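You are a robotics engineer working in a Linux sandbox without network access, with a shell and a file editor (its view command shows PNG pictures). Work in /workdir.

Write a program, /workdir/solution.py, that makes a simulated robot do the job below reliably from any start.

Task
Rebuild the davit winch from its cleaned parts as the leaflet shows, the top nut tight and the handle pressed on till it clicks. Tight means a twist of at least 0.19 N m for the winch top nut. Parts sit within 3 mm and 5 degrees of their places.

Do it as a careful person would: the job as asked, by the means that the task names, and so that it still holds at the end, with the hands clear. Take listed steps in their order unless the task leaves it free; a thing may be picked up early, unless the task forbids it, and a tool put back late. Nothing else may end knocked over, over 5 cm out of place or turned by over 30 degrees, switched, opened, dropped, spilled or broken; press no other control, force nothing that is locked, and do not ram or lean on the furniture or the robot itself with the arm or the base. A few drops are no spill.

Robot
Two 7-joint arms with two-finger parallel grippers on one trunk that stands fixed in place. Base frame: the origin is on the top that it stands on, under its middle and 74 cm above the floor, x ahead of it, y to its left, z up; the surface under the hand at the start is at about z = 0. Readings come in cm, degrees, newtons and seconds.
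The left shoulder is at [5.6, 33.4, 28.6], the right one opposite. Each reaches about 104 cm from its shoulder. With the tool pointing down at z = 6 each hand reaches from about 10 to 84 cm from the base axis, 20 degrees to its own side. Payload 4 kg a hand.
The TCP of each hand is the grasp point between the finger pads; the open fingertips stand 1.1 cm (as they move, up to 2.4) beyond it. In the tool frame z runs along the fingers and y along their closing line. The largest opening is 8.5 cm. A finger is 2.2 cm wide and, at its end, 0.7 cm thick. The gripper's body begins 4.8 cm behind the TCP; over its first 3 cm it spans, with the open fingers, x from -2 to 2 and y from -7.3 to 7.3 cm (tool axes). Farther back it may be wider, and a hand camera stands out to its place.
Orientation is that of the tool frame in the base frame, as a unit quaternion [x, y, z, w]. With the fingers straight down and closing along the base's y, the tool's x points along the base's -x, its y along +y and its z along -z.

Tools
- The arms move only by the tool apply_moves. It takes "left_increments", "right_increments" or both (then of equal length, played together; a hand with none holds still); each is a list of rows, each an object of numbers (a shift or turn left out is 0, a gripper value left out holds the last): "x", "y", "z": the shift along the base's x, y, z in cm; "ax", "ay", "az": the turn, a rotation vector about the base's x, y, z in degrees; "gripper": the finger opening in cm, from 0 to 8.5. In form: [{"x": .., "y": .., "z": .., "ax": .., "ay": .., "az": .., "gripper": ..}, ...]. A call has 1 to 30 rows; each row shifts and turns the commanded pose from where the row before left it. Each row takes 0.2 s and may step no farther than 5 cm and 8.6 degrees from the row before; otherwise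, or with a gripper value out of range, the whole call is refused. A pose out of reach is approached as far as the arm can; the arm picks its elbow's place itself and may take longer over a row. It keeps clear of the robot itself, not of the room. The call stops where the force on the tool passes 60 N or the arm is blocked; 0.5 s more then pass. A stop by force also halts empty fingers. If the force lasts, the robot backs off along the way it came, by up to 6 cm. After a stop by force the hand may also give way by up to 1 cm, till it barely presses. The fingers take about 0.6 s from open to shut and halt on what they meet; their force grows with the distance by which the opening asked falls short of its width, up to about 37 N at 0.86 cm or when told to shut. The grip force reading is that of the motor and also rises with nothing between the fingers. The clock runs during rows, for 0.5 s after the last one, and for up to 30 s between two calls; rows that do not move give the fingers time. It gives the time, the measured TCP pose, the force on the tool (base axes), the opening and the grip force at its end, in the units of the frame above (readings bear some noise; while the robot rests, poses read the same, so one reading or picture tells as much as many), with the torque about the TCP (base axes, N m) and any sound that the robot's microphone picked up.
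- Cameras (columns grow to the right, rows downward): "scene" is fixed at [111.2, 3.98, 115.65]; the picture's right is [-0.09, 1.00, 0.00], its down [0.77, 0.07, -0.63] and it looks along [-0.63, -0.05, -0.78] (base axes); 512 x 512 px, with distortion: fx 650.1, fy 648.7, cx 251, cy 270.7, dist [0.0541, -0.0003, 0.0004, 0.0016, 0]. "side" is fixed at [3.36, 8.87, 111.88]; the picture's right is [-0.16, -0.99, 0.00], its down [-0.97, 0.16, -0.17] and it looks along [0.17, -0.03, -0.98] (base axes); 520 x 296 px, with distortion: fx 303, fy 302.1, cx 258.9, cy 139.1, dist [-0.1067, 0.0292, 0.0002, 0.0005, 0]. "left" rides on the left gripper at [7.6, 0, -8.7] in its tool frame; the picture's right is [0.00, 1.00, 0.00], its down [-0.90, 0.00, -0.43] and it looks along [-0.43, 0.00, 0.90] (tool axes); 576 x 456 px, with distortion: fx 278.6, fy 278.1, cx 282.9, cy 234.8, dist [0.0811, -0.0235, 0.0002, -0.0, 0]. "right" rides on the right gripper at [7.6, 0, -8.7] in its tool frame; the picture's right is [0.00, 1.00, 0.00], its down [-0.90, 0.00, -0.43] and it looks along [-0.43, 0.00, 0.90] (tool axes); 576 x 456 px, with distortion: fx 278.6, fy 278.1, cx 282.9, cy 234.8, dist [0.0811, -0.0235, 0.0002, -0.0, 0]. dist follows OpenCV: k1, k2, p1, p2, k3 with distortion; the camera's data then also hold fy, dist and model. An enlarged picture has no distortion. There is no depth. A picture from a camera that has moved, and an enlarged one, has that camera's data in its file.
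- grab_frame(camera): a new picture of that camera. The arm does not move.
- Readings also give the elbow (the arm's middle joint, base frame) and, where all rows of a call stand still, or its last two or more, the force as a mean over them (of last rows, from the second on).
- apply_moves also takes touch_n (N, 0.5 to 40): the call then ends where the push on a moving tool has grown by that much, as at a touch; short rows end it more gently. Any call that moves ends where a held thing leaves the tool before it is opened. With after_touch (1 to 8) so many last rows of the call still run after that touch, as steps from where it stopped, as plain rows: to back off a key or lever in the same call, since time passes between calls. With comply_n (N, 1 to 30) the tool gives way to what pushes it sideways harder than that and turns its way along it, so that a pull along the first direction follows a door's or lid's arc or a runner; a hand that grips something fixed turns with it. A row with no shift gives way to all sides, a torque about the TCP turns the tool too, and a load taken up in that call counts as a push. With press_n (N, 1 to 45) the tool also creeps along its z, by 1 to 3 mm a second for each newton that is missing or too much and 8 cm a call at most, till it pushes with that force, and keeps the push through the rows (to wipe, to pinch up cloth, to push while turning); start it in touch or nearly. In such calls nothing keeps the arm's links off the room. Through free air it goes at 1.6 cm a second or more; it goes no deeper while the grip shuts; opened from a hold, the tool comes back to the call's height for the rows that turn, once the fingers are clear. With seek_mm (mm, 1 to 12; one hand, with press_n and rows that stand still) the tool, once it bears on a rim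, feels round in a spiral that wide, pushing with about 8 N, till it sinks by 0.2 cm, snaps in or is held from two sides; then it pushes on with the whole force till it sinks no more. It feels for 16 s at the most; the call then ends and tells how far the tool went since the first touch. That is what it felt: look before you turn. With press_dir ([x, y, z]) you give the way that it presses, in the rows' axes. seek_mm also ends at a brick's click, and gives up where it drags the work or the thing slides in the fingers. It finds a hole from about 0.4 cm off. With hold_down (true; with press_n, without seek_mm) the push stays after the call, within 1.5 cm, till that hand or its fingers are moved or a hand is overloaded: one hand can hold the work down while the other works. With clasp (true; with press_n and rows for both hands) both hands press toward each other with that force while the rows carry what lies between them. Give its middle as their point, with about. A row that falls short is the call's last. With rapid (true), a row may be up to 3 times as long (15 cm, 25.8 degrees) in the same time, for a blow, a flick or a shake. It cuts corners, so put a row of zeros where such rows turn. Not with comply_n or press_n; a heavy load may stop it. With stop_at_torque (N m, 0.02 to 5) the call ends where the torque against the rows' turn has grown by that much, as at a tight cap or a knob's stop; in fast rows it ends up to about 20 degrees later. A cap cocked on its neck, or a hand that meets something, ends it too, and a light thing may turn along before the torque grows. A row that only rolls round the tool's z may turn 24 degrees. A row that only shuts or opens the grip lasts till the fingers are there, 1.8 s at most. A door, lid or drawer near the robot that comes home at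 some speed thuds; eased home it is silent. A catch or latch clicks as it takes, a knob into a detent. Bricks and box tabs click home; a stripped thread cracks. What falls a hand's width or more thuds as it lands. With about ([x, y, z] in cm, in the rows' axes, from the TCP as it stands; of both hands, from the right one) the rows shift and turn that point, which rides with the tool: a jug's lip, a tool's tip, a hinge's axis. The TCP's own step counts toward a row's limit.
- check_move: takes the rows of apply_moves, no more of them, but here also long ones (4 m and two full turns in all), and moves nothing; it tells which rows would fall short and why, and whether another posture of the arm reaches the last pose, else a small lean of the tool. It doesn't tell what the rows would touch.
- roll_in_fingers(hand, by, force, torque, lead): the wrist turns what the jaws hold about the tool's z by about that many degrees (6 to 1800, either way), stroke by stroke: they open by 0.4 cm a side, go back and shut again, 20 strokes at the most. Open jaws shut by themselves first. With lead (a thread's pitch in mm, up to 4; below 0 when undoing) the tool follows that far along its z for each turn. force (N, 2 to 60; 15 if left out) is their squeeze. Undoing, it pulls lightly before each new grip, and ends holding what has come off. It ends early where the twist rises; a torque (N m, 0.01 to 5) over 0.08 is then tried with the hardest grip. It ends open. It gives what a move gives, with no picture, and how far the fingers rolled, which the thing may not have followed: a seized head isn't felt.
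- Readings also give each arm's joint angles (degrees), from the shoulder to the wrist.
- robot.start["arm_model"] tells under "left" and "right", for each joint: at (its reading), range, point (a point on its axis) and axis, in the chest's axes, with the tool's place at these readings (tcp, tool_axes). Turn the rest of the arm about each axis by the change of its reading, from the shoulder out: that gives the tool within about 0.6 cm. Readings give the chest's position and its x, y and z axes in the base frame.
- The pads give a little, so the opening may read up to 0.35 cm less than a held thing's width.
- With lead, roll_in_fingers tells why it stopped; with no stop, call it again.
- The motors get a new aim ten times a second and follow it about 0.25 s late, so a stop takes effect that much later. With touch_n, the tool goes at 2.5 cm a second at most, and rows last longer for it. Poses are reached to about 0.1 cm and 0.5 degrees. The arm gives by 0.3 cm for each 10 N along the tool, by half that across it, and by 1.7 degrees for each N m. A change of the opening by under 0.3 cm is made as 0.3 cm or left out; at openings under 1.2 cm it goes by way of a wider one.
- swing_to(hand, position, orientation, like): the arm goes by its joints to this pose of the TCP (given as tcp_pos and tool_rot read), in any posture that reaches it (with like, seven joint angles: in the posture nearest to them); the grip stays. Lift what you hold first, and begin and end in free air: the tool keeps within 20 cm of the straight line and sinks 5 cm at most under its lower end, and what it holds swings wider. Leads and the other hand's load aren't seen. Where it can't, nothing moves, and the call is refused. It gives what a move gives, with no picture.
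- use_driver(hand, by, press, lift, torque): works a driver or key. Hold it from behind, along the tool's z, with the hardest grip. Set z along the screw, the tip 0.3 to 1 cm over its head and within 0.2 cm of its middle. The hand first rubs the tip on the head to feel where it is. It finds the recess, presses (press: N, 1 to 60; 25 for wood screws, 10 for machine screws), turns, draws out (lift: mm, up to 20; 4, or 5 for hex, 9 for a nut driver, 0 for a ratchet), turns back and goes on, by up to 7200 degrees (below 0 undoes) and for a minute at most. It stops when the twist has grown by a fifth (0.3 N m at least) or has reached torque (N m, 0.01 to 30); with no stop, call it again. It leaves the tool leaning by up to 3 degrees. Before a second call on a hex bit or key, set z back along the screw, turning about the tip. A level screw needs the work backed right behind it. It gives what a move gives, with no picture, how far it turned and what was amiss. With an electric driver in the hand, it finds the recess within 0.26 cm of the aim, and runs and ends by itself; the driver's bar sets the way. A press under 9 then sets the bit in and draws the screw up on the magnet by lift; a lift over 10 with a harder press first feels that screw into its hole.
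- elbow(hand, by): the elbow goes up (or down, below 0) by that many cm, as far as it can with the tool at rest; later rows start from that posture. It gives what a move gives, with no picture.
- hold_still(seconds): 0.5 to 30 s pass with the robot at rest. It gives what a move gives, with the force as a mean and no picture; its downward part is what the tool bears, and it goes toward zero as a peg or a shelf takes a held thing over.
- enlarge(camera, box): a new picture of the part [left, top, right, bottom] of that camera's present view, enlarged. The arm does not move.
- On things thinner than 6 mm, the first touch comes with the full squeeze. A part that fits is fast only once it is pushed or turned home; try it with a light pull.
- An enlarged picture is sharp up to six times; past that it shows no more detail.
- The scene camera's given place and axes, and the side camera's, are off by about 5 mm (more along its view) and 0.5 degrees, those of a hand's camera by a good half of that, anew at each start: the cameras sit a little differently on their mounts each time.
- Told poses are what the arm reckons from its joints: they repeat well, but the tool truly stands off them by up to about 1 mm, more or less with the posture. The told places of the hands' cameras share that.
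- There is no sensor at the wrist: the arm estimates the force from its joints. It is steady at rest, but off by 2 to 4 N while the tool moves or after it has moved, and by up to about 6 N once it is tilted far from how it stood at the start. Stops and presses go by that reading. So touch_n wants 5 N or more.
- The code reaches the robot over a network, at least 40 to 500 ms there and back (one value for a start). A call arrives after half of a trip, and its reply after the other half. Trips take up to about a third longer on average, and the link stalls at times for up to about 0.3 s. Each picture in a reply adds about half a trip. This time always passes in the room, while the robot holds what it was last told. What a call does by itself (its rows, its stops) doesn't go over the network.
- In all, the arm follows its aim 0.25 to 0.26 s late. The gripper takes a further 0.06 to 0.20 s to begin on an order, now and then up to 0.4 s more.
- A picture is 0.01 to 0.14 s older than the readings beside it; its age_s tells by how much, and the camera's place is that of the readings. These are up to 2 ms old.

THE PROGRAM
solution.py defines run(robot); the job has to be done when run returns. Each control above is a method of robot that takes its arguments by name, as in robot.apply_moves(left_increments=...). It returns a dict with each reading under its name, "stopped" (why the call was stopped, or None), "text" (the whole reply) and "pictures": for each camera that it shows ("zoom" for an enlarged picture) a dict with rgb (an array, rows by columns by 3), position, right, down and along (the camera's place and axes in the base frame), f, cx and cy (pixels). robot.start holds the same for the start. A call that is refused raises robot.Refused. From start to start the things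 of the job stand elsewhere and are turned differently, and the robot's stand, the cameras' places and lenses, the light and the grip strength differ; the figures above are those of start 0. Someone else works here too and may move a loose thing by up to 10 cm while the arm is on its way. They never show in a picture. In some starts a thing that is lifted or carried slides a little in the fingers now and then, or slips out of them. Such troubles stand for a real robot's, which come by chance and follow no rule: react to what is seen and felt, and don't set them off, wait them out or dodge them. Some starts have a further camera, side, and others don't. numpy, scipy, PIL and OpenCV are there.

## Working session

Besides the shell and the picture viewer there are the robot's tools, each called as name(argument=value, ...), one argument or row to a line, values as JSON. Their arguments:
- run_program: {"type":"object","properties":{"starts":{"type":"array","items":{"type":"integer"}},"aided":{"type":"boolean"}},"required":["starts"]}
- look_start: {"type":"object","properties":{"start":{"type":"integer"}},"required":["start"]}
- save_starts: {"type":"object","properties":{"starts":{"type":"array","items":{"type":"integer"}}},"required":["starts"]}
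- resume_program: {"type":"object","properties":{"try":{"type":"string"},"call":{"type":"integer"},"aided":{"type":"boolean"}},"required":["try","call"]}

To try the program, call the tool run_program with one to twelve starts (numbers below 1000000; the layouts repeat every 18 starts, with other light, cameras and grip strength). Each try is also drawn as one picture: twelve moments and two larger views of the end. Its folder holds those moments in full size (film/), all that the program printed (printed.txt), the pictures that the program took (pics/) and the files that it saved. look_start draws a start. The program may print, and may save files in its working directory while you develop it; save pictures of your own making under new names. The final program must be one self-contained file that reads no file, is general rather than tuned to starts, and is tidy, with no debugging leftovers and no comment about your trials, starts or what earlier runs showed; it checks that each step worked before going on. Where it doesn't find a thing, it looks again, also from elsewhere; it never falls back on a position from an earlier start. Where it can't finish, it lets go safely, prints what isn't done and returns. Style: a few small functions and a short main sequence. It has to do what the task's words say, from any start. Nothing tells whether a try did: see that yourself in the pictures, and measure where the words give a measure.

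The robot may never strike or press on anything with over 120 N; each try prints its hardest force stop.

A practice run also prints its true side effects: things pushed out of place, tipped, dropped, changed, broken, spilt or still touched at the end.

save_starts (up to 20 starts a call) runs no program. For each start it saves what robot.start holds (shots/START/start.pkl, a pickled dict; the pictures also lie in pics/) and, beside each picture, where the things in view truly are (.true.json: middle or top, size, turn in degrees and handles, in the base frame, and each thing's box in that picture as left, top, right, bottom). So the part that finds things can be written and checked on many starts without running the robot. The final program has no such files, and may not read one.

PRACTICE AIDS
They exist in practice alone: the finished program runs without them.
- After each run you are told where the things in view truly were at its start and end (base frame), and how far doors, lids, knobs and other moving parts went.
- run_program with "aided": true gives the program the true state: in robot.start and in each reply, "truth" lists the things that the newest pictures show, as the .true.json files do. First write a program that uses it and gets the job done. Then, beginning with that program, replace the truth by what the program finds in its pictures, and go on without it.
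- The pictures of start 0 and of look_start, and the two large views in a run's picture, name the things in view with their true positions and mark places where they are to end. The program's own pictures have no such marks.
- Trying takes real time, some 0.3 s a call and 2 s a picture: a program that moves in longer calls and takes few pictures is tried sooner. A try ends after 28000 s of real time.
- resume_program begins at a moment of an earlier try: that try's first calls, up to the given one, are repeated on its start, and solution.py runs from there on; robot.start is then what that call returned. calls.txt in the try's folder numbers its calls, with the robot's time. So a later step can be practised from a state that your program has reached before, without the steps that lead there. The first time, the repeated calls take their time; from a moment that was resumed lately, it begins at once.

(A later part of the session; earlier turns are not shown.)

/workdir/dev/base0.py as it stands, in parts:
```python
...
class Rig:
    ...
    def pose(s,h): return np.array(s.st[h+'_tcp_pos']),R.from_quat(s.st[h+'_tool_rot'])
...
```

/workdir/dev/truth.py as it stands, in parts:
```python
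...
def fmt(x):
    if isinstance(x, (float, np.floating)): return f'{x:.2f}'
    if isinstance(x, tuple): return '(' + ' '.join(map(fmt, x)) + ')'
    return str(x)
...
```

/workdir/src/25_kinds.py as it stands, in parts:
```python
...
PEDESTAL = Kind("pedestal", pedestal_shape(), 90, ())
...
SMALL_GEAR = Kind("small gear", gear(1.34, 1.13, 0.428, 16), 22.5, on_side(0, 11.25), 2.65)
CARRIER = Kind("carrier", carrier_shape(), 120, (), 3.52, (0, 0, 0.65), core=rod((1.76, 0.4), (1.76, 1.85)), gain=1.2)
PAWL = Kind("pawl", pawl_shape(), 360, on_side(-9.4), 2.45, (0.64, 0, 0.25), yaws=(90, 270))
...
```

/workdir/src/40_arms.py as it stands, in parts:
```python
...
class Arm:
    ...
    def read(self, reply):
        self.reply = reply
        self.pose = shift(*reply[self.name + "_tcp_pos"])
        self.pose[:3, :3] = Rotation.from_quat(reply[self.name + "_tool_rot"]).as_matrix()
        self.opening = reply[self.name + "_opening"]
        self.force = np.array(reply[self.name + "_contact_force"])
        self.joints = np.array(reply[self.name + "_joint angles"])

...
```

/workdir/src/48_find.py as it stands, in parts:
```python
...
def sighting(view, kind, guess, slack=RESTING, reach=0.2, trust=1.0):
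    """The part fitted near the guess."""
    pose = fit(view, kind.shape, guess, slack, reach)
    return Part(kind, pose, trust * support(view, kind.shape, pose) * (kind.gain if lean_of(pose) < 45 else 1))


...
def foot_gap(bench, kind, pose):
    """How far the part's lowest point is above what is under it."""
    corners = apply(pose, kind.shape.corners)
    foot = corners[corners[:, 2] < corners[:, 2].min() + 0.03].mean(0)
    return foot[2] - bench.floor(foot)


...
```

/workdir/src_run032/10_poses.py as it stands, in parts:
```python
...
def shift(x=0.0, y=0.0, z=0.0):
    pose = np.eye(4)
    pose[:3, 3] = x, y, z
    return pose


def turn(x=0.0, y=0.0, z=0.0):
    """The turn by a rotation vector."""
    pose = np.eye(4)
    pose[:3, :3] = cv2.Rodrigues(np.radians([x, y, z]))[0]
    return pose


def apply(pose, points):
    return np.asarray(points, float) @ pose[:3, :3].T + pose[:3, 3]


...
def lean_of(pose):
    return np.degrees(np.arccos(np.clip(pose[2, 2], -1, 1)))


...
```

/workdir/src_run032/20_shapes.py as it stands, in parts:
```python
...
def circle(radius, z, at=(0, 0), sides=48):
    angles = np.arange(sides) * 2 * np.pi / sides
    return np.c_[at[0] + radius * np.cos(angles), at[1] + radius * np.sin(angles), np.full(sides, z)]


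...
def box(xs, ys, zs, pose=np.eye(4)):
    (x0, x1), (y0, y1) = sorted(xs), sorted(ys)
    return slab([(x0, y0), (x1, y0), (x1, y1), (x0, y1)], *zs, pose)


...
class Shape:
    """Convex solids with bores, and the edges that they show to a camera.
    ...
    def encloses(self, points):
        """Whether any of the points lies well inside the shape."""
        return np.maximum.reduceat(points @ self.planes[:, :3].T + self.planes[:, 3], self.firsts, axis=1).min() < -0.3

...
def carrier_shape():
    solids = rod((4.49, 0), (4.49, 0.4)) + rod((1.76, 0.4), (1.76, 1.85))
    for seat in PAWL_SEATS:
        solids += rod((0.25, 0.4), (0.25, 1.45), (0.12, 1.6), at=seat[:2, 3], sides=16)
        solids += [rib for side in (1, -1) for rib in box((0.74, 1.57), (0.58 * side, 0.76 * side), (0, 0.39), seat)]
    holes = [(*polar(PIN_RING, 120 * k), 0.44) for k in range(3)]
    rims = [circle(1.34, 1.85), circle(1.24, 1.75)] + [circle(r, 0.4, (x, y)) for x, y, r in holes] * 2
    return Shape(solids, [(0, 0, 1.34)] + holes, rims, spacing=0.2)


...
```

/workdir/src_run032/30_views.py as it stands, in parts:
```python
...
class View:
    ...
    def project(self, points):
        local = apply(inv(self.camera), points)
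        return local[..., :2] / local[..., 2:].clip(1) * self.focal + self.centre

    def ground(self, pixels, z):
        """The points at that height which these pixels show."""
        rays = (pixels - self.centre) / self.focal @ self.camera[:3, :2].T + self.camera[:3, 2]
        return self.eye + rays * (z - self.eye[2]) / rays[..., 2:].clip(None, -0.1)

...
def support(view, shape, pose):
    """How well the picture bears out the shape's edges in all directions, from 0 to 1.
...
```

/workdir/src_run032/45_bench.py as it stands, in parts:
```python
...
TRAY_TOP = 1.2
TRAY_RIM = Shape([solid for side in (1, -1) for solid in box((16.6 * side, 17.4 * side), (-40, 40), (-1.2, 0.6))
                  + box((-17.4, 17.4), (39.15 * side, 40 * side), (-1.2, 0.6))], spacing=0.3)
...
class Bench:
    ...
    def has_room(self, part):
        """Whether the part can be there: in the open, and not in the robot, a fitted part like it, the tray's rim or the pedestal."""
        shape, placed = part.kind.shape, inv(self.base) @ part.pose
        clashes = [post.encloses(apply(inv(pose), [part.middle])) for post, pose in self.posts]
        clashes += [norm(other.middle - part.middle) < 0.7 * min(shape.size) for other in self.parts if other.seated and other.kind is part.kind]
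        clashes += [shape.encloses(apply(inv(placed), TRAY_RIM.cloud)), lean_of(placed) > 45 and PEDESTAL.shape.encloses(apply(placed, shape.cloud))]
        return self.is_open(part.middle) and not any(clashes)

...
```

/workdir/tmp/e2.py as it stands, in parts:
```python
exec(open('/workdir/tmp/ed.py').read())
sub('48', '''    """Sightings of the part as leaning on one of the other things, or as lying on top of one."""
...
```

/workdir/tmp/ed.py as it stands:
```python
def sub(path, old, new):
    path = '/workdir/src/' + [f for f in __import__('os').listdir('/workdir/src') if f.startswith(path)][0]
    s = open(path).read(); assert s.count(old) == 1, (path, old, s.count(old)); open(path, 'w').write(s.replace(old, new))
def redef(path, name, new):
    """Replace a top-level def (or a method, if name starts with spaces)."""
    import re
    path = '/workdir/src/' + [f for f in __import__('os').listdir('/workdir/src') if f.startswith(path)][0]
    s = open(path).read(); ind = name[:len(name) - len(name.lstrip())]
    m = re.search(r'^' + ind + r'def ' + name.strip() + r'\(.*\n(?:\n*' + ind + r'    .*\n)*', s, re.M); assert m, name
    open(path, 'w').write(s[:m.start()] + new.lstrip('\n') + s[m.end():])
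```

```bash
cd /workdir; grep -v '^    play' runs/033_start134/log.txt | sed 's/  */ /g' | grep -v '^ reject' | awk '/PLAN .* carrier/{c=1} c' | cut -c1-170 | head -70
```

```text
PLAN direct carrier left 4.07 [42.38 16.69 2.1 ] tilt 52 w 3.52 yaw 113 60 [36.29 2.75 7.52] call 212 t 497.70
 found 218 carrier 0.80 [42.32 16.6 2.09] lean 0 yaw 53 None | carrier:0.80 carrier:0.79 carrier:0.48 ev 43.99
 gripped 3.47 3.52
LOST the carrier is not in the fingers call 226 [36.37 2.74 22.01]
TROUBLE the carrier is not where it should be call 233
 found 240 carrier 0.40 [42.89 5.81 4.62] lean 0 yaw 76 None | carrier:0.16 carrier:0.13 ev 15.61
 found 304 pawl 0.41 [ 74.8 -29.37 0.48] lean 90 yaw -87 None | pawlL:0.41 pawlL:0.37 pawl:0.24 ev 1.18
 found 316 pawl 0.78 [-1.03 32.62 0.7 ] lean 0 yaw 21 None | pawl:0.78 pawl:0.39 pawlL:0.21 ev 5.58
PLAN direct carrier right 9.31 [42.89 5.81 4.62] tilt 52 w 3.52 yaw 136 -60 [36.29 0.29 7.52] call 322 t 703.60
 found 327 carrier 0.43 [42.89 5.75 4.66] lean 0 yaw 76 None | carrier:0.43 carrier:0.18 carrier:0.18 ev 14.42
TROUBLE the carrier is not in the fingers call 331
 found 339 carrier 0.51 [42.9 5.71 4.69] lean 0 yaw 76 None | carrier:0.19 carrier:0.16 ev 25.91
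PLAN direct carrier left 4.86 [42.9 5.71 4.69] tilt 52 w 3.52 yaw 16 60 [36.14 2.49 7.52] call 339 t 695.40
TROUBLE the fingers met something at the carrier call 348
PLAN direct carrier left 6.45 [42.8 5.75 4.64] tilt 52 w 3.52 yaw 16 60 [36.14 2.49 7.52] call 349 t 773.00
TROUBLE the fingers met something at the carrier call 355
PLAN direct carrier left 6.49 [42.81 5.74 4.58] tilt 52 w 3.52 yaw 76 -120 [35.02 0.55 7.52] call 356 t 789.20
TROUBLE the carrier is not in the fingers call 368
 found 389 pawl 0.68 [31.41 37.54 1.9 ] lean 0 yaw -150 None | pawl:0.68 pawl:0.38 pawlL:0.19 bearing:0.04 ev 4.90
TROUBLE no carrier is within reach call 399
 found 420 carrier 0.48 [42.96 5.68 4.6 ] lean 2 yaw 76 None | carrier:0.17 carrier:0.14 ev 22.92
 found 438 pawl 0.79 [-1.02 32.59 0.7 ] lean 0 yaw 21 None | pawl:0.79 pawl:0.29 pawlL:0.22 ev 5.61
PLAN direct carrier right 11.75 [42.96 5.68 4.6 ] tilt 54 w 3.52 yaw -44 120 [35.02 2.49 7.52] call 446 t 916.40
TROUBLE the carrier is not in the fingers call 458
 found 467 carrier 0.50 [42.89 5.7 4.65] lean 0 yaw 76 None | carrier:0.18 carrier:0.15 ev 25.30
PLAN direct carrier right 7.61 [42.89 5.7 4.65] tilt 52 w 3.52 yaw 136 -60 [36.29 0.29 7.52] call 467 t 995.60
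 found 472 carrier 0.43 [42.91 5.75 4.67] lean 0 yaw 76 None | carrier:0.43 carrier:0.18 carrier:0.14 ev 14.58
TROUBLE the carrier is not in the fingers call 476
TROUBLE no carrier is within reach call 507
 found 528 carrier 0.49 [42.95 5.68 4.63] lean 2 yaw 76 None | carrier:0.18 carrier:0.14 ev 23.88
 found 546 pawl 0.77 [-1.04 32.57 0.7 ] lean 0 yaw 21 None | pawl:0.77 pawl:0.29 pawlL:0.21 ev 5.48
PLAN aside carrier left 10.51 [42.95 5.68 4.63] tilt 12 w 3.55 yaw -176 -176 [32.42 19.58 4.81] call 554 t 1148.50
 found 559 carrier 0.45 [42.89 5.88 4.59] lean 0 yaw 76 None | carrier:0.45 carrier:0.11 carrier:0.10 ev 17.85
TROUBLE the carrier is not in the fingers call 563
 found 594 pawl 0.42 [20.01 40. 1.84] lean 90 yaw -88 None | pawlL:0.41 pawlL:0.33 pawl:0.12 ev 1.48
 found 595 pawl 0.65 [9.44 5.93 0.68] lean 100 yaw 53 None | pawlL:0.30 pawl:0.25 pawl:0.11 ev 1.78
TROUBLE no carrier is within reach call 623
 found 642 pawl 0.65 [-0.87 32.24 0.7 ] lean 0 yaw 2 None | pawl:0.65 pawl:0.48 pawlL:0.33 ev 2.30
 found 653 carrier 0.51 [42.91 5.69 4.7 ] lean 0 yaw 76 None | carrier:0.17 carrier:0.15 ev 25.94
PLAN direct carrier right 9.24 [42.91 5.69 4.7 ] tilt 52 w 3.52 yaw -44 120 [35.02 2.49 7.52] call 653 t 1340.80
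 found 658 carrier 0.40 [42.9 5.73 4.66] lean 0 yaw 76 None | carrier:0.40 carrier:0.16 carrier:0.15 ev 12.48
TROUBLE the carrier is not in the fingers call 662
TROUBLE no carrier is within reach call 697
 found 719 carrier 0.48 [42.94 5.7 4.58] lean 2 yaw 76 None | carrier:0.17 carrier:0.14 ev 23.30
 found 720 carrier 0.51 [42.94 5.72 4.66] lean 0 yaw 76 None | carrier:0.25 carrier:0.23 ev 4.22
PLAN direct carrier left 9.97 [42.94 5.72 4.66] tilt 52 w 3.52 yaw 76 -120 [35.02 0.55 7.52] call 720 t 1424.60
TROUBLE the carrier is not in the fingers call 732
 found 740 carrier 0.40 [42.86 5.91 4.6 ] lean 0 yaw 76 None | carrier:0.16 carrier:0.12 ev 15.24
PLAN aside carrier right 10.86 [42.86 5.91 4.6 ] tilt 12 w 3.52 yaw -168 -168 [32.54 19.73 4.71] call 762 t 1540.00
 found 767 carrier 0.49 [42.92 5.71 4.65] lean 0 yaw 76 None | carrier:0.49 carrier:0.17 carrier:0.16 ev 21.42
TROUBLE the carrier is not in the fingers call 771
 found 779 carrier 0.47 [42.94 5.69 4.59] lean 2 yaw 76 None | carrier:0.17 carrier:0.15 ev 22.26
 found 819 pawl 0.42 [ 74.79 -29.39 0.48] lean 90 yaw -87 None | pawlL:0.42 pawlL:0.37 pawl:0.25 ev 1.19
 found 839 pawl 0.78 [-1.07 32.59 0.7 ] lean 0 yaw 21 None | pawl:0.78 pawl:0.39 pawlL:0.22 ev 5.58
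PLAN aside carrier right 11.12 [42.94 5.69 4.59] tilt 42 w 3.53 yaw 132 132 [31.75 19.35 4.49] call 845 t 1714.50
TROUBLE the carrier is not where it should be call 851
```

```bash
cd /workdir && grep -E 'found|reject' runs/033_start105/log.txt | sed 's/  */ /g' | grep -E '\[ ?(18|19|20)\.[0-9]* +3[5678]\.' | cut -c1-200 | head -30; cat tmp/x3.py; cat tmp/w5.py
```

```text
 found 300 pawl 0.69 [18.92 37.35 0.94] lean 11 yaw -152 None | pawl:0.58 pawl:0.28 pawlL:0.21 ev 4.85
 found 425 pawl 0.69 [18.91 37.39 0.87] lean 11 yaw -152 None | pawl:0.57 pawl:0.27 pawlL:0.19 ev 4.84
 found 511 pawl 0.65 [18.99 37.35 0.9 ] lean 6 yaw -154 None | pawl:0.58 pawl:0.27 pawlL:0.20 ev 4.42
 found 597 pawl 0.70 [18.93 37.38 0.88] lean 11 yaw -152 None | pawl:0.57 pawl:0.27 pawlL:0.18 ev 4.97
 found 683 pawl 0.69 [18.93 37.37 0.92] lean 11 yaw -152 None | pawl:0.57 pawl:0.28 pawlL:0.19 ev 4.79
 found 769 pawl 0.68 [18.97 37.38 0.92] lean 9 yaw -153 None | pawl:0.58 pawl:0.27 pawlL:0.19 ev 4.73
 reject 776 pawl 0.17 [18.8 37.54 0.78] lean 91 yaw 60 None | pawl:0.16 pawl:0.13 pawlL:0.11 ev -0.58
 found 856 pawl 0.68 [18.92 37.38 0.91] lean 10 yaw -152 None | pawl:0.58 pawl:0.28 pawlL:0.17 ev 4.75
 found 942 pawl 0.69 [18.92 37.37 0.9 ] lean 9 yaw -153 None | pawl:0.58 pawl:0.28 pawlL:0.20 ev 4.82
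import sys,pickle,cv2,numpy as np
def pickles(path):
    import os
    for k in range(99):
        name = path + (str(k) if k else '')
        if k and not os.path.exists(name): return
        with open(name, 'rb') as f:
            while True:
                try: yield pickle.load(f)
                except EOFError: break
ims=[]
for a in sys.argv[1:]:
    r,*ns=a.split(':'); ns=list(map(int,ns))
    for n,(name,kw,o) in enumerate(pickles(f'/workdir/runs/{r}/rec.pkl')):
        if n in ns:
            p=o['pictures'].get('zoom') or list(o['pictures'].values())[0]
            im=cv2.imdecode(p['rgb'],1)[...,::-1].copy(); im=cv2.resize(im,(640,507))
            im=(255*(im/255)**0.7).astype(np.uint8)
            cv2.putText(im,f'{r[-2:]}:{n}',(5,20),0,.7,(0,255,255),2); ims.append(im)
ims+= [np.zeros_like(ims[0])]*(-len(ims)%2)
cv2.imwrite('/workdir/tmp/a.png',np.vstack([np.hstack(ims[i:i+2]) for i in range(0,len(ims),2)]))
# identify again, drawing the result (left raw, right overlay): run:call ...
exec(open('/workdir/dev/st.py').read())
ims=[]
for a in sys.argv[1:]:
    f,*only=a.split(':')
    for s,b,v in states(f,'identify',[int(x) for x in only]):
        p=identify(b,v,[ALL[k] for k in s['kinds']],b.parts[s['known']] if s['known'] is not None else None)
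        c=v.project(p.middle if p else v.point); h=int(2.6/v.pixel(v.point)); k=330/(2*h)
        for items in [], [(p.kind.shape,p.pose)] if p else []:
            im=draw(v,items,k); x,y=(c*k).astype(int); im=np.pad(im,((165,165),(165,165),(0,0)))[y:y+330,x:x+330].copy()
            cv2.putText(im,f"{f[4:]} {s['n']}",(3,14),0,.5,(255,255,0),1); ims.append(im)
sheet(ims,4)
```

```bash
cd /workdir && python3 tmp/x3.py 033_start134:240:327:339:559 033_start105:300:425
```

```text
(no output)
```

View /workdir/tmp/a.png

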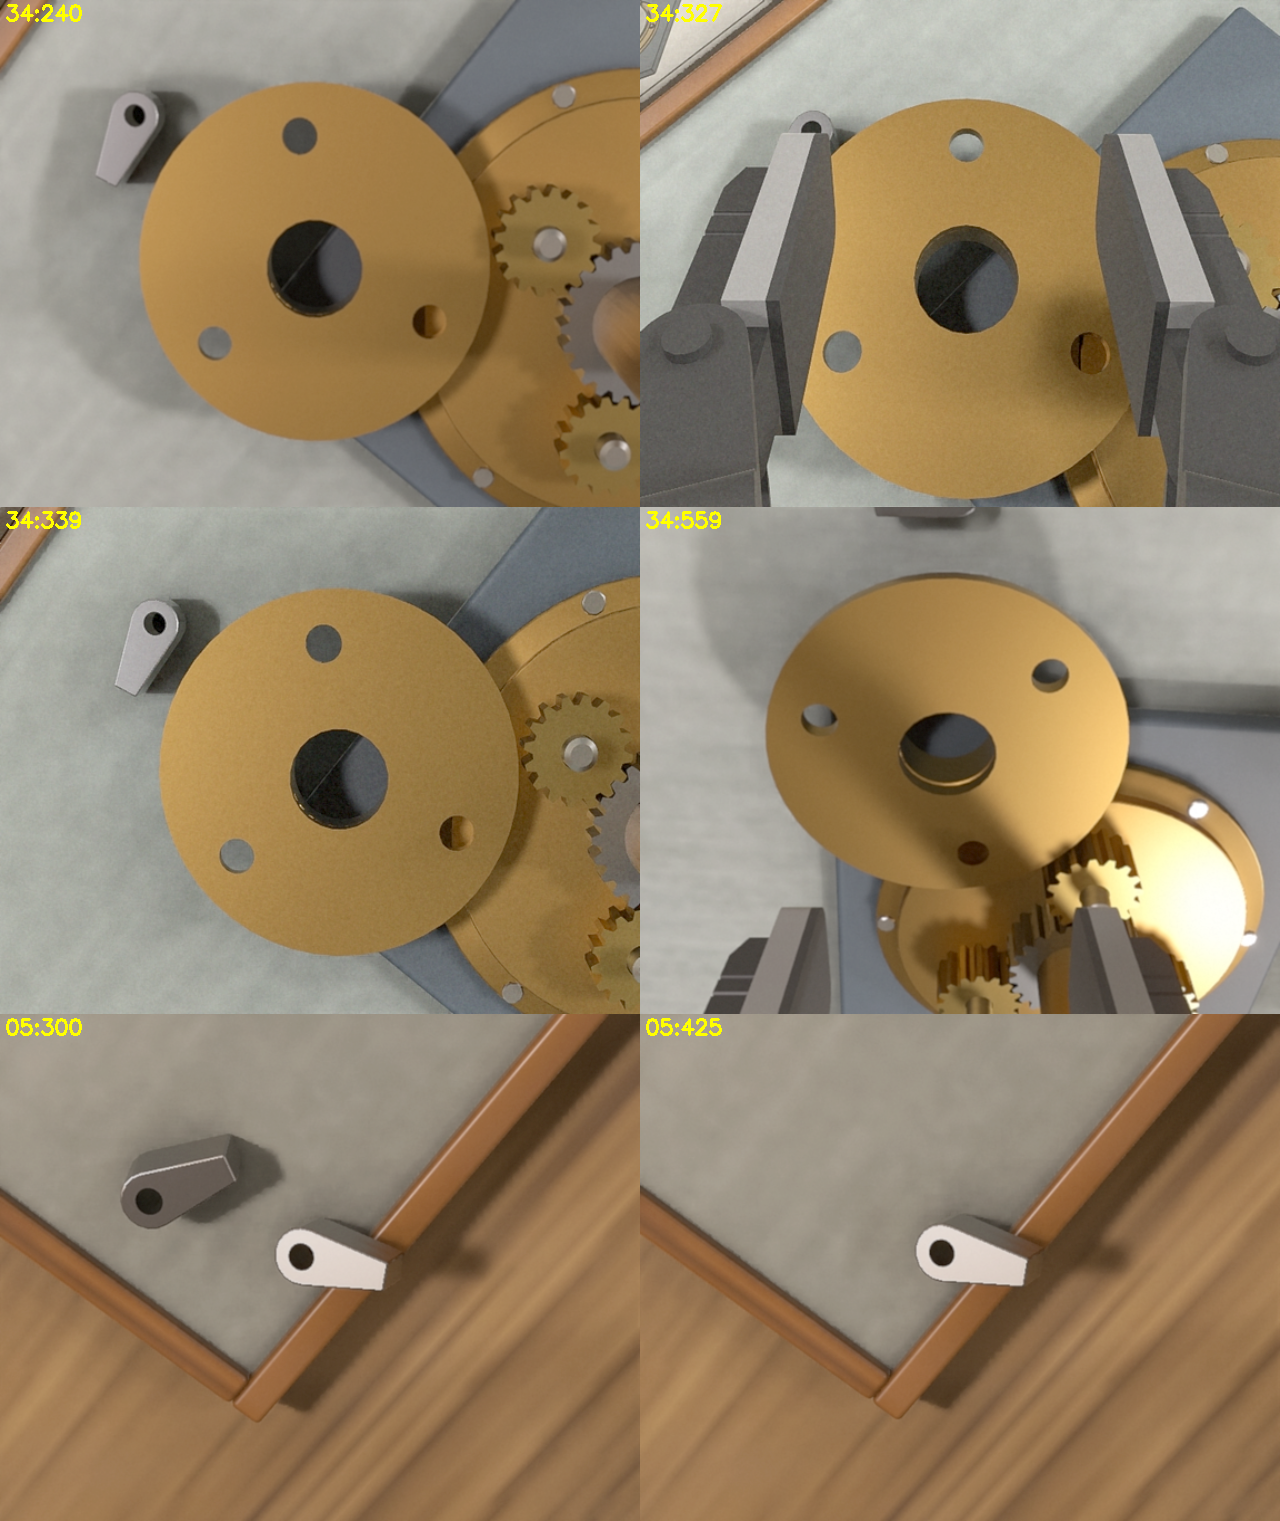

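```bash
cd /workdir && cat > tmp/e3.py <<'E'
exec(open('/workdir/tmp/ed.py').read())
sub('45', '''TRAY_RIM = Shape(''', '''TRAY = Shape(box((-17.4, 17.4), (-40, 40), (-2, 0)), spacing=5)
TRAY_RIM = Shape(''')
sub('45', '''a fitted part like it, the tray's rim or the pedestal."""''', '''a fitted part like it, the tray or the pedestal."""''')
sub('45', '''        clashes += [shape.encloses(apply(inv(placed), TRAY_RIM.cloud)), lean_of(placed) > 45 and PEDESTAL.shape.encloses(apply(placed, shape.cloud))]
''', '''        clashes += [TRAY.encloses(apply(placed, shape.cloud)), shape.encloses(apply(inv(placed), TRAY_RIM.cloud))]
        clashes.append(lean_of(placed) > 45 and PEDESTAL.shape.encloses(apply(placed, shape.cloud)))
''')
E
python3 tmp/e3.py; cat > tmp/a2.py <<'E'
exec(open('/workdir/dev/st.py').read())
_lf = log_found
def log_found(bench, view, point, resting, found, part):
    _lf(bench, view, point, resting, found, part)
    for e, p in sorted(found, key=lambda x: -x[0])[:4]:
        print('      ', p.kind.name, fmt(e), fmt(p.support), 'raw', fmt(support(view, p.kind.shape, p.pose)), p.middle, p.pose[:3, 2], 'gap', fmt(foot_gap(bench, p.kind, p.pose)))
exec(open('/workdir/tmp/w5.py').read().split('\n', 2)[2])
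E
OMP_NUM_THREADS=1 python3 tmp/a2.py 033_start105:300:425:511:597 | sed 's/  */ /g' | cut -c1-200; grep -E 'found|reject' runs/033_start105/log.txt | sed 's/  */ /g' | awk '$2<100' | cut -c1-150 | grep -v handle | head -50; grep -E 'found' runs/031_start69/log.txt | sed 's/  */ /g' | grep -E '\[ ?(18|19|20)\.[0-9]* +3[5678]\.' | cut -c1-200
```

```text
 reject 300 pawl 0.31 [17.76 39.66 0.67] lean 103 yaw -44 None | pawl:0.58 pawl:0.28 pawlL:0.21 ev 0.49
 pawl 0.49 0.31 raw 0.35 [17.76 39.66 0.67] [ 0.98 -0.01 -0.22] gap -0.02
 pawl 0.37 0.30 raw 0.33 [17.74 39.59 0.73] [ 0.99 -0.01 -0.14] gap -0.01
 pawl 0.31 0.29 raw 0.32 [17.71 39.7 0.59] [ 0.99 0. -0.14] gap -0.00
 pawl -0.02 0.25 raw 0.28 [17.72 39.74 0.65] [ 0.99 0.01 -0.14] gap -0.02
 reject 425 pawl 0.31 [17.75 39.67 0.62] lean 103 yaw -49 None | pawl:0.57 pawl:0.27 pawlL:0.19 ev 0.49
 pawl 0.49 0.31 raw 0.35 [17.75 39.67 0.62] [ 0.98 -0.01 -0.22] gap -0.03
 pawl 0.12 0.27 raw 0.30 [17.74 39.7 0.71] [ 0.99 -0.01 -0.14] gap -0.01
 pawl -0.01 0.25 raw 0.28 [17.72 39.72 0.64] [ 0.99 0. -0.14] gap 0.07
 pawl -0.06 0.24 raw 0.27 [17.72 39.73 0.65] [ 0.99 0. -0.14] gap 0.08
 reject 511 pawl 0.33 [17.76 39.64 0.62] lean 103 yaw -49 None | pawl:0.58 pawl:0.27 pawlL:0.20 ev 0.64
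 pawl 0.64 0.33 raw 0.37 [17.76 39.64 0.62] [ 0.98 -0.01 -0.22] gap -0.03
 pawl 0.17 0.27 raw 0.30 [17.75 39.57 0.73] [ 0.99 -0.02 -0.14] gap -0.01
 pawl 0.06 0.26 raw 0.29 [17.73 39.67 0.61] [ 0.99 -0. -0.14] gap -0.00
 pawl -0.08 0.24 raw 0.27 [17.74 39.77 0.65] [ 0.99 0. -0.14] gap 0.07
 reject 597 pawl 0.33 [17.77 39.67 0.61] lean 103 yaw -47 None | pawl:0.57 pawl:0.27 pawlL:0.18 ev 0.62
 pawl 0.62 0.33 raw 0.37 [17.77 39.67 0.61] [ 0.98 -0.01 -0.22] gap -0.05
 pawl 0.24 0.28 raw 0.31 [17.76 39.68 0.72] [ 0.99 -0.02 -0.14] gap -0.01
 pawl 0.05 0.26 raw 0.29 [17.74 39.76 0.62] [ 0.99 -0. -0.14] gap -0.01
 pawl -0.08 0.24 raw 0.27 [17.75 39.78 0.66] [ 0.99 0. -0.14] gap 0.09
 reject 41 drum 0.16 [43.31 22.78 6.43] lean 0 yaw 175 None | drum:0.14 drum:0.16 ev -5.81
 found 43 carrier 0.86 [43. 20.37 2.12] lean 0 yaw 0 None | carrier:0.86 carrier:0.86 ev 60.87
 reject 44 top plate 0.23 [50.33 33.92 1.4 ] lean 0 yaw 0 None | top pla:0.23 ev -0.72
 found 45 spacer 0.88 [50.31 34.71 1.99] lean 0 yaw -1 None | spacer:0.88 large g:0.37 bearing:0.31 top nut:0.13 small g:0.13 pawl:0.14 ev 19.92
 reject 46 pawl 0.20 [51.59 39.12 2.25] lean 22 yaw -84 None | pawlL:0.24 pawl:0.17 pawlL:0.09 large g:0.06 bearing:0.06 spacer:0.04 top nut:0.04 smal
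 found 47 bearing 0.74 [48.24 30.66 2.5 ] lean 0 yaw 178 None | bearing:0.74 spacer:0.28 large g:0.23 top nut:0.10 small g:0.13 pawl:0.18 ev 16.25
 found 48 bearing 0.67 [42.54 30.49 2.5 ] lean 0 yaw -180 None | bearing:0.67 spacer:0.26 pawl:0.22 large g:0.20 top nut:0.09 small g:0.12 ev 13.68
 found 49 small gear 0.61 [30.88 38.44 1.9 ] lean 0 yaw 3 None | small g:0.61 pawlL:0.18 pawlL:0.19 top nut:0.10 bearing:0.09 large g:0.10 pawl:0.17 e
 reject 50 pawl 0.17 [37.53 44.86 0.72] lean 94 yaw -159 None | pawlL:0.16 pawlL:0.13 spacerL:0.15 bearing:0.03 large g:0.03 spacer:0.03 top nut:0.03 
 reject 56 top plate 0.14 [25.54 14.95 1.4 ] lean 0 yaw -178 None | top pla:0.14 top pla:0.10 ev -3.39
 found 57 pawl 0.54 [22.57 37.84 2. ] lean 15 yaw -118 None | pawl:0.19 pawlL:0.17 pawl:0.19 large g:0.06 top nut:0.06 small g:0.08 ev 3.30
 found 58 large gear 0.77 [25.39 15.37 1.91] lean 0 yaw 1 None | large g:0.77 pawlL:0.20 pawl:0.19 top nut:0.13 small g:0.16 ev 18.05
 found 59 small gear 0.57 [16.53 23.9 0.7 ] lean 0 yaw 10 None | small g:0.57 pawlL:0.24 pawl:0.17 large g:0.10 top nut:0.10 ev 6.16
 found 60 small gear 0.65 [21.96 32.2 1.9 ] lean 0 yaw 16 None | small g:0.65 pawl:0.16 pawl:0.17 top nut:0.09 ev 7.10
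 reject 61 pawl 0.16 [17.15 39.92 0.48] lean 90 yaw 173 None | pawlL:0.16 pawl:0.14 pawlL:0.13 top nut:0.07 small g:0.06 ev -0.58
 reject 62 pawl 0.18 [16.36 34.24 0.68] lean 110 yaw -62 None | pawlL:0.13 pawlL:0.12 pawl:0.12 top nut:0.08 small g:0.08 ev -0.66
 reject 68 top plate 0.07 [ 45.01 -17.34 1.4 ] lean 0 yaw -179 None | top pla:0.08 top pla:0.07 ev -5.59
 found 69 pawl 0.77 [47.1 -2.3 1.9] lean 0 yaw -60 None | pawl:0.77 pawl:0.34 pawlL:0.30 top nut:0.07 ev 5.67
 reject 70 pawl 0.20 [ 44.19 -15.83 1.68] lean 90 yaw 173 None | pawlL:0.20 pawlL:0.08 pawl:0.13 top nut:0.07 ev -0.40
 reject 71 pawl 0.20 [ 44.18 -15.84 1.68] lean 90 yaw 172 None | pawlL:0.20 pawlL:0.09 pawl:0.12 top nut:0.07 ev -0.41
 reject 77 pawl 0.20 [ 24.71 -13.76 1.68] lean 90 yaw 154 None | pawlL:0.20 pawl:0.15 pawl:0.16 top nut:0.09 ev -0.36
 reject 78 pawl 0.18 [16.54 20.42 0.82] lean 108 yaw -106 None | pawlL:0.16 pawl:0.15 pawlL:0.16 large g:0.08 top nut:0.07 small g:0.13 ev -0.55
 found 85 drum 0.69 [ 43.06 -17.58 6.42] lean 0 yaw -3 None | drum:0.69 ev 27.21
 found 87 top plate 1.03 [ 45.58 -30.59 2.3 ] lean 0 yaw 180 None | top pla:1.03 ev 25.66
 found 88 top nut 0.63 [ 34.65 -40.76 0.61] lean 0 yaw -170 None | top nut:0.63 pawl:0.19 pawlL:0.19 ev 10.15
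 reject 89 pawl 0.19 [ 49.94 -40.27 0.63] lean 104 yaw 39 None | pawlL:0.15 pawlL:0.15 pawl:0.09 ev -0.49
 reject 90 pawl 0.18 [ 30.31 -40.81 0.68] lean 108 yaw -60 None | pawlL:0.18 pawlL:0.17 pawl:0.11 top nut:0.07 ev -0.64
 reject 91 pawl 0.18 [ 49.26 -40.76 0.69] lean 96 yaw 49 None | pawlL:0.17 pawlL:0.14 pawl:0.11 ev -0.57
 reject 97 pawl 0.18 [ 17.96 -38.33 0.54] lean 89 yaw -173 None | pawlL:0.17 pawlL:0.17 pawl:0.11 ev -0.44
 found 60 pawl 0.70 [19.34 36.79 2.12] lean 13 yaw -148 None | pawl:0.66 pawl:0.35 pawlL:0.20 large g:0.07 top nut:0.09 spacer:0.09 small g:0.10 bearing:0.11 ev 4.95
 found 285 pawl 0.62 [19.23 36.87 2.21] lean 19 yaw -151 None | pawl:0.45 pawl:0.35 pawl:0.37 ev 3.59
 found 334 pawl 0.81 [19.26 36.88 2.21] lean 19 yaw -150 None | pawl:0.81 pawlL:0.24 pawl:0.22 ev 5.43
```

```bash
cd /workdir && cat > tmp/a3.py <<'E'
exec(open('/workdir/dev/st.py').read())
_le = leaning; first = [0]
def leaning(bench, view, part, others):
    out = _le(bench, view, part, others)
    if first[0] != bench.robot.n:
        first[0] = bench.robot.n
        for p in [part] + out: print('      ', p.kind.name, fmt(p.support), 'raw', fmt(support(view, p.kind.shape, p.pose)), p.middle, p.pose[:3, 2], 'gap', fmt(foot_gap(bench, p.kind, p.pose)), bench.has_room(p))
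        T = shift(19.25, 36.9, 2.21) @ turn(z=-149) @ turn(y=-19) @ shift(*-PAWL.shape.middle)
        T = shift(*view.ground(view.project(part.middle), 2.21) - (19.25, 36.9, 2.21)) @ T
        p = sighting(view, PAWL, T, (1, 0.03, 15, 10)); print('   true-ish', fmt(p.support), p.middle, p.pose[:3, 2], bench.has_room(p), 'eye', view.eye)
    return out
exec(open('/workdir/tmp/w5.py').read().split('\n', 2)[2])
E
OMP_NUM_THREADS=1 python3 tmp/a3.py 033_start105:300:425 | sed 's/  */ /g' | cut -c1-200
```

```text
 pawl 0.58 raw 0.58 [19.24 37.01 1.9 ] [ 0. -0. 1.] gap -0.00 False
 pawl 0.49 raw 0.65 [19.21 37.2 1.56] [-0.04 -0.09 1. ] gap 0.76 False
 pawl 0.69 raw 0.77 [18.92 37.35 0.94] [ 0.19 -0.02 0.98] gap -1.14 False
 pawl 0.49 raw 0.65 [19.23 37.18 1.62] [-0.06 -0.09 0.99] gap 0.80 False
 pawl 0.68 raw 0.75 [18.94 37.35 0.96] [ 0.16 -0.03 0.99] gap -1.11 False
 pawl 0.68 raw 0.76 [19.1 36.86 2.16] [0.29 0.11 0.95] gap -0.07 False
 pawl 0.65 raw 0.72 [19.07 36.91 2.23] [0.35 0.03 0.93] gap -0.02 False
 pawl 0.45 raw 0.60 [19.31 37.05 1.91] [-0.09 -0.06 0.99] gap 1.09 False
 pawl 0.67 raw 0.75 [18.95 37.35 0.96] [ 0.15 -0.03 0.99] gap -1.09 False
 true-ish 0.75 [19.11 36.85 2.2 ] [0.3 0.12 0.95] False eye [27.2 24.42 40.07]
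 reject 300 pawl 0.31 [17.76 39.66 0.67] lean 103 yaw -44 None | pawl:0.58 pawl:0.28 pawlL:0.21 ev 0.49
 pawl 0.57 raw 0.57 [19.24 37.02 1.9 ] [0. 0. 1.] gap -0.00 False
 pawl 0.49 raw 0.65 [19.16 37.24 1.44] [-0. -0.08 1. ] gap 0.68 False
 pawl 0.69 raw 0.77 [18.91 37.39 0.87] [ 0.18 -0.02 0.98] gap -1.21 False
 pawl 0.47 raw 0.63 [19.24 37.19 1.63] [-0.06 -0.1 0.99] gap 0.81 False
 pawl 0.68 raw 0.75 [18.95 37.37 0.95] [ 0.16 -0.03 0.99] gap -1.10 False
 pawl 0.68 raw 0.76 [19.12 36.87 2.16] [0.28 0.11 0.95] gap -0.06 False
 pawl 0.65 raw 0.72 [19.08 36.92 2.22] [0.35 0.03 0.94] gap -0.02 False
 pawl 0.46 raw 0.61 [19.3 37.15 1.78] [-0.1 -0.11 0.99] gap 0.91 False
 pawl 0.65 raw 0.72 [18.99 37.36 1. ] [ 0.1 -0.05 0.99] gap -1.00 False
 true-ish 0.76 [19.13 36.86 2.2 ] [0.29 0.12 0.95] False eye [27.22 24.48 40.09]
 reject 425 pawl 0.31 [17.75 39.67 0.62] lean 103 yaw -49 None | pawl:0.57 pawl:0.27 pawlL:0.19 ev 0.49
```

```bash
cd /workdir && cat > tmp/e3.py <<'E'
exec(open('/workdir/tmp/ed.py').read())
sub('45', "apply(inv(placed), TRAY_RIM.cloud))]", "apply(inv(placed), TRAY_RIM.cloud - (0, 0, 0.25)))]")
# the overturned carrier
sub('20', '''    rims = [circle(1.34, 1.85), circle(1.24, 1.75)] + [circle(r, 0.4, (x, y)) for x, y, r in holes] * 2
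    return Shape(solids, [(0, 0, 1.34)] + holes, rims, spacing=0.2)''', '''    rims = [circle(1.34, 1.85), circle(1.24, 1.75)] + [circle(r, 0.4, (x, y)) for x, y, r in holes] * 2
    underside = [solids[0][0], circle(1.24, 0)] + [circle(r, 0, (x, y)) for x, y, r in holes]
    return Shape(solids, [(0, 0, 1.34)] + holes, rims + underside, spacing=0.2)''')
sub('25', 'carrier_shape(), 120, (), 3.52', 'carrier_shape(), 120, (turn(x=180),), 3.52')
sub('48', "(kind.gain if lean_of(pose) < 45 else 1)", "(kind.gain if abs(pose[2, 2]) > 0.7 else 1)")
E
python3 tmp/e3.py; OMP_NUM_THREADS=1 python3 tmp/a2.py 033_start105:300:425:511 033_start134:218:240:327:339:559 | sed 's/  */ /g' | cut -c1-200
```

```text
 found 300 pawl 0.68 [19.1 36.86 2.16] lean 18 yaw -149 None | pawl:0.58 pawl:0.28 pawlL:0.21 ev 4.71
 pawl 4.71 0.68 raw 0.76 [19.1 36.86 2.16] [0.29 0.11 0.95] gap -0.07
 pawl 4.35 0.65 raw 0.72 [19.07 36.91 2.23] [0.35 0.03 0.93] gap -0.02
 pawl 0.61 0.31 raw 0.35 [19.38 37.78 2.06] [0.29 0.06 0.96] gap -0.01
 pawl 0.49 0.31 raw 0.35 [17.76 39.66 0.67] [ 0.98 -0.01 -0.22] gap -0.02
 found 425 pawl 0.68 [19.12 36.87 2.16] lean 18 yaw -148 None | pawl:0.57 pawl:0.27 pawlL:0.19 ev 4.75
 pawl 4.75 0.68 raw 0.76 [19.12 36.87 2.16] [0.28 0.11 0.95] gap -0.06
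 pawl 4.38 0.65 raw 0.72 [19.08 36.92 2.22] [0.35 0.03 0.94] gap -0.02
 pawl 0.63 0.31 raw 0.35 [19.39 37.78 2.05] [0.27 0.07 0.96] gap -0.01
 pawl 0.49 0.31 raw 0.35 [17.75 39.67 0.62] [ 0.98 -0.01 -0.22] gap -0.03
 found 511 pawl 0.68 [19.13 36.83 2.16] lean 18 yaw -148 None | pawl:0.58 pawl:0.27 pawlL:0.20 ev 4.68
 pawl 4.68 0.68 raw 0.75 [19.13 36.83 2.16] [0.28 0.11 0.95] gap -0.06
 pawl 4.37 0.65 raw 0.72 [19.09 36.88 2.22] [0.35 0.03 0.93] gap -0.03
 pawl 0.64 0.33 raw 0.37 [17.76 39.64 0.62] [ 0.98 -0.01 -0.22] gap -0.03
 pawl 0.62 0.31 raw 0.35 [19.41 37.74 2.05] [0.26 0.06 0.96] gap -0.00
 found 218 carrier 0.77 [42.32 16.6 2.09] lean 0 yaw 53 None | carrier:0.77 carrier:0.76 carrier:0.45 ev 46.59
 carrier 46.59 0.77 raw 0.64 [42.32 16.6 2.09] [ 0. -0.01 1. ] gap -0.06
 carrier 45.70 0.76 raw 0.63 [42.32 16.61 2.11] [ 0. -0.01 1. ] gap -0.04
 carrier 28.22 0.56 raw 0.62 [42.32 16.61 2.12] [ 0. -0.01 1. ] gap -0.04
 carrier 28.19 0.56 raw 0.62 [42.32 16.61 2.12] [ 0. -0.01 1. ] gap -0.04
 found 240 carrier 0.85 [42.89 5.83 3.07] lean 180 yaw 16 None | carrierL:0.85 carrierL:0.84 carrier:0.19 ev 42.85
 carrier 42.85 0.85 raw 0.71 [42.89 5.83 3.07] [-0. 0.01 -1. ] gap 0.11
 carrier 42.41 0.84 raw 0.70 [42.89 5.83 3.07] [-0. 0.01 -1. ] gap 0.11
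 carrier 36.03 0.75 raw 0.70 [42.88 5.83 3.05] [-0.01 0.02 -1. ] gap 0.91
 carrier 36.01 0.75 raw 0.70 [42.88 5.83 3.05] [-0.01 0.02 -1. ] gap 0.91
 found 327 carrier 0.48 [42.89 5.75 4.66] lean 0 yaw 76 None | carrier:0.48 carrierL:0.46 carrierL:0.45 ev 20.28
 carrier 20.28 0.48 raw 0.40 [42.89 5.75 4.66] [-0. -0. 1.] gap 1.71
 carrier 19.63 0.62 raw 0.69 [42.89 5.76 3.24] [-0. 0.01 -1. ] gap 0.28
 carrier 19.61 0.62 raw 0.69 [42.89 5.76 3.24] [ 0. 0.01 -1. ] gap 0.28
 carrier 19.61 0.62 raw 0.69 [42.89 5.76 3.23] [-0. 0.01 -1. ] gap 0.28
 found 339 carrier 0.80 [42.9 5.73 3.07] lean 179 yaw 16 None | carrierL:0.80 carrierL:0.78 carrier:0.21 ev 39.38
 carrier 39.38 0.80 raw 0.67 [42.9 5.73 3.07] [-0. 0.01 -1. ] gap 0.11
 carrier 38.05 0.78 raw 0.65 [42.9 5.73 3.07] [-0. 0.01 -1. ] gap 0.12
 carrier 32.54 0.70 raw 0.65 [42.88 5.75 3.06] [-0.03 0.03 -1. ] gap 0.87
 carrier 32.51 0.70 raw 0.65 [42.88 5.75 3.05] [-0.03 0.03 -1. ] gap 0.86
 found 559 carrier 0.74 [42.83 5.9 3.03] lean 179 yaw -104 None | carrierL:0.74 carrier:0.48 carrierL:0.75 ev 29.75
 carrier 29.75 0.74 raw 0.62 [42.83 5.9 3.03] [-0.01 0. -1. ] gap 0.91
 carrier 29.74 0.75 raw 0.62 [42.83 5.9 3.04] [-0.01 0. -1. ] gap 0.91
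 carrier 24.68 0.66 raw 0.61 [42.83 5.9 3.03] [-0.01 0.01 -1. ] gap 0.90
 carrier 24.68 0.66 raw 0.61 [42.83 5.9 3.03] [-0.01 0.01 -1. ] gap 0.90
```

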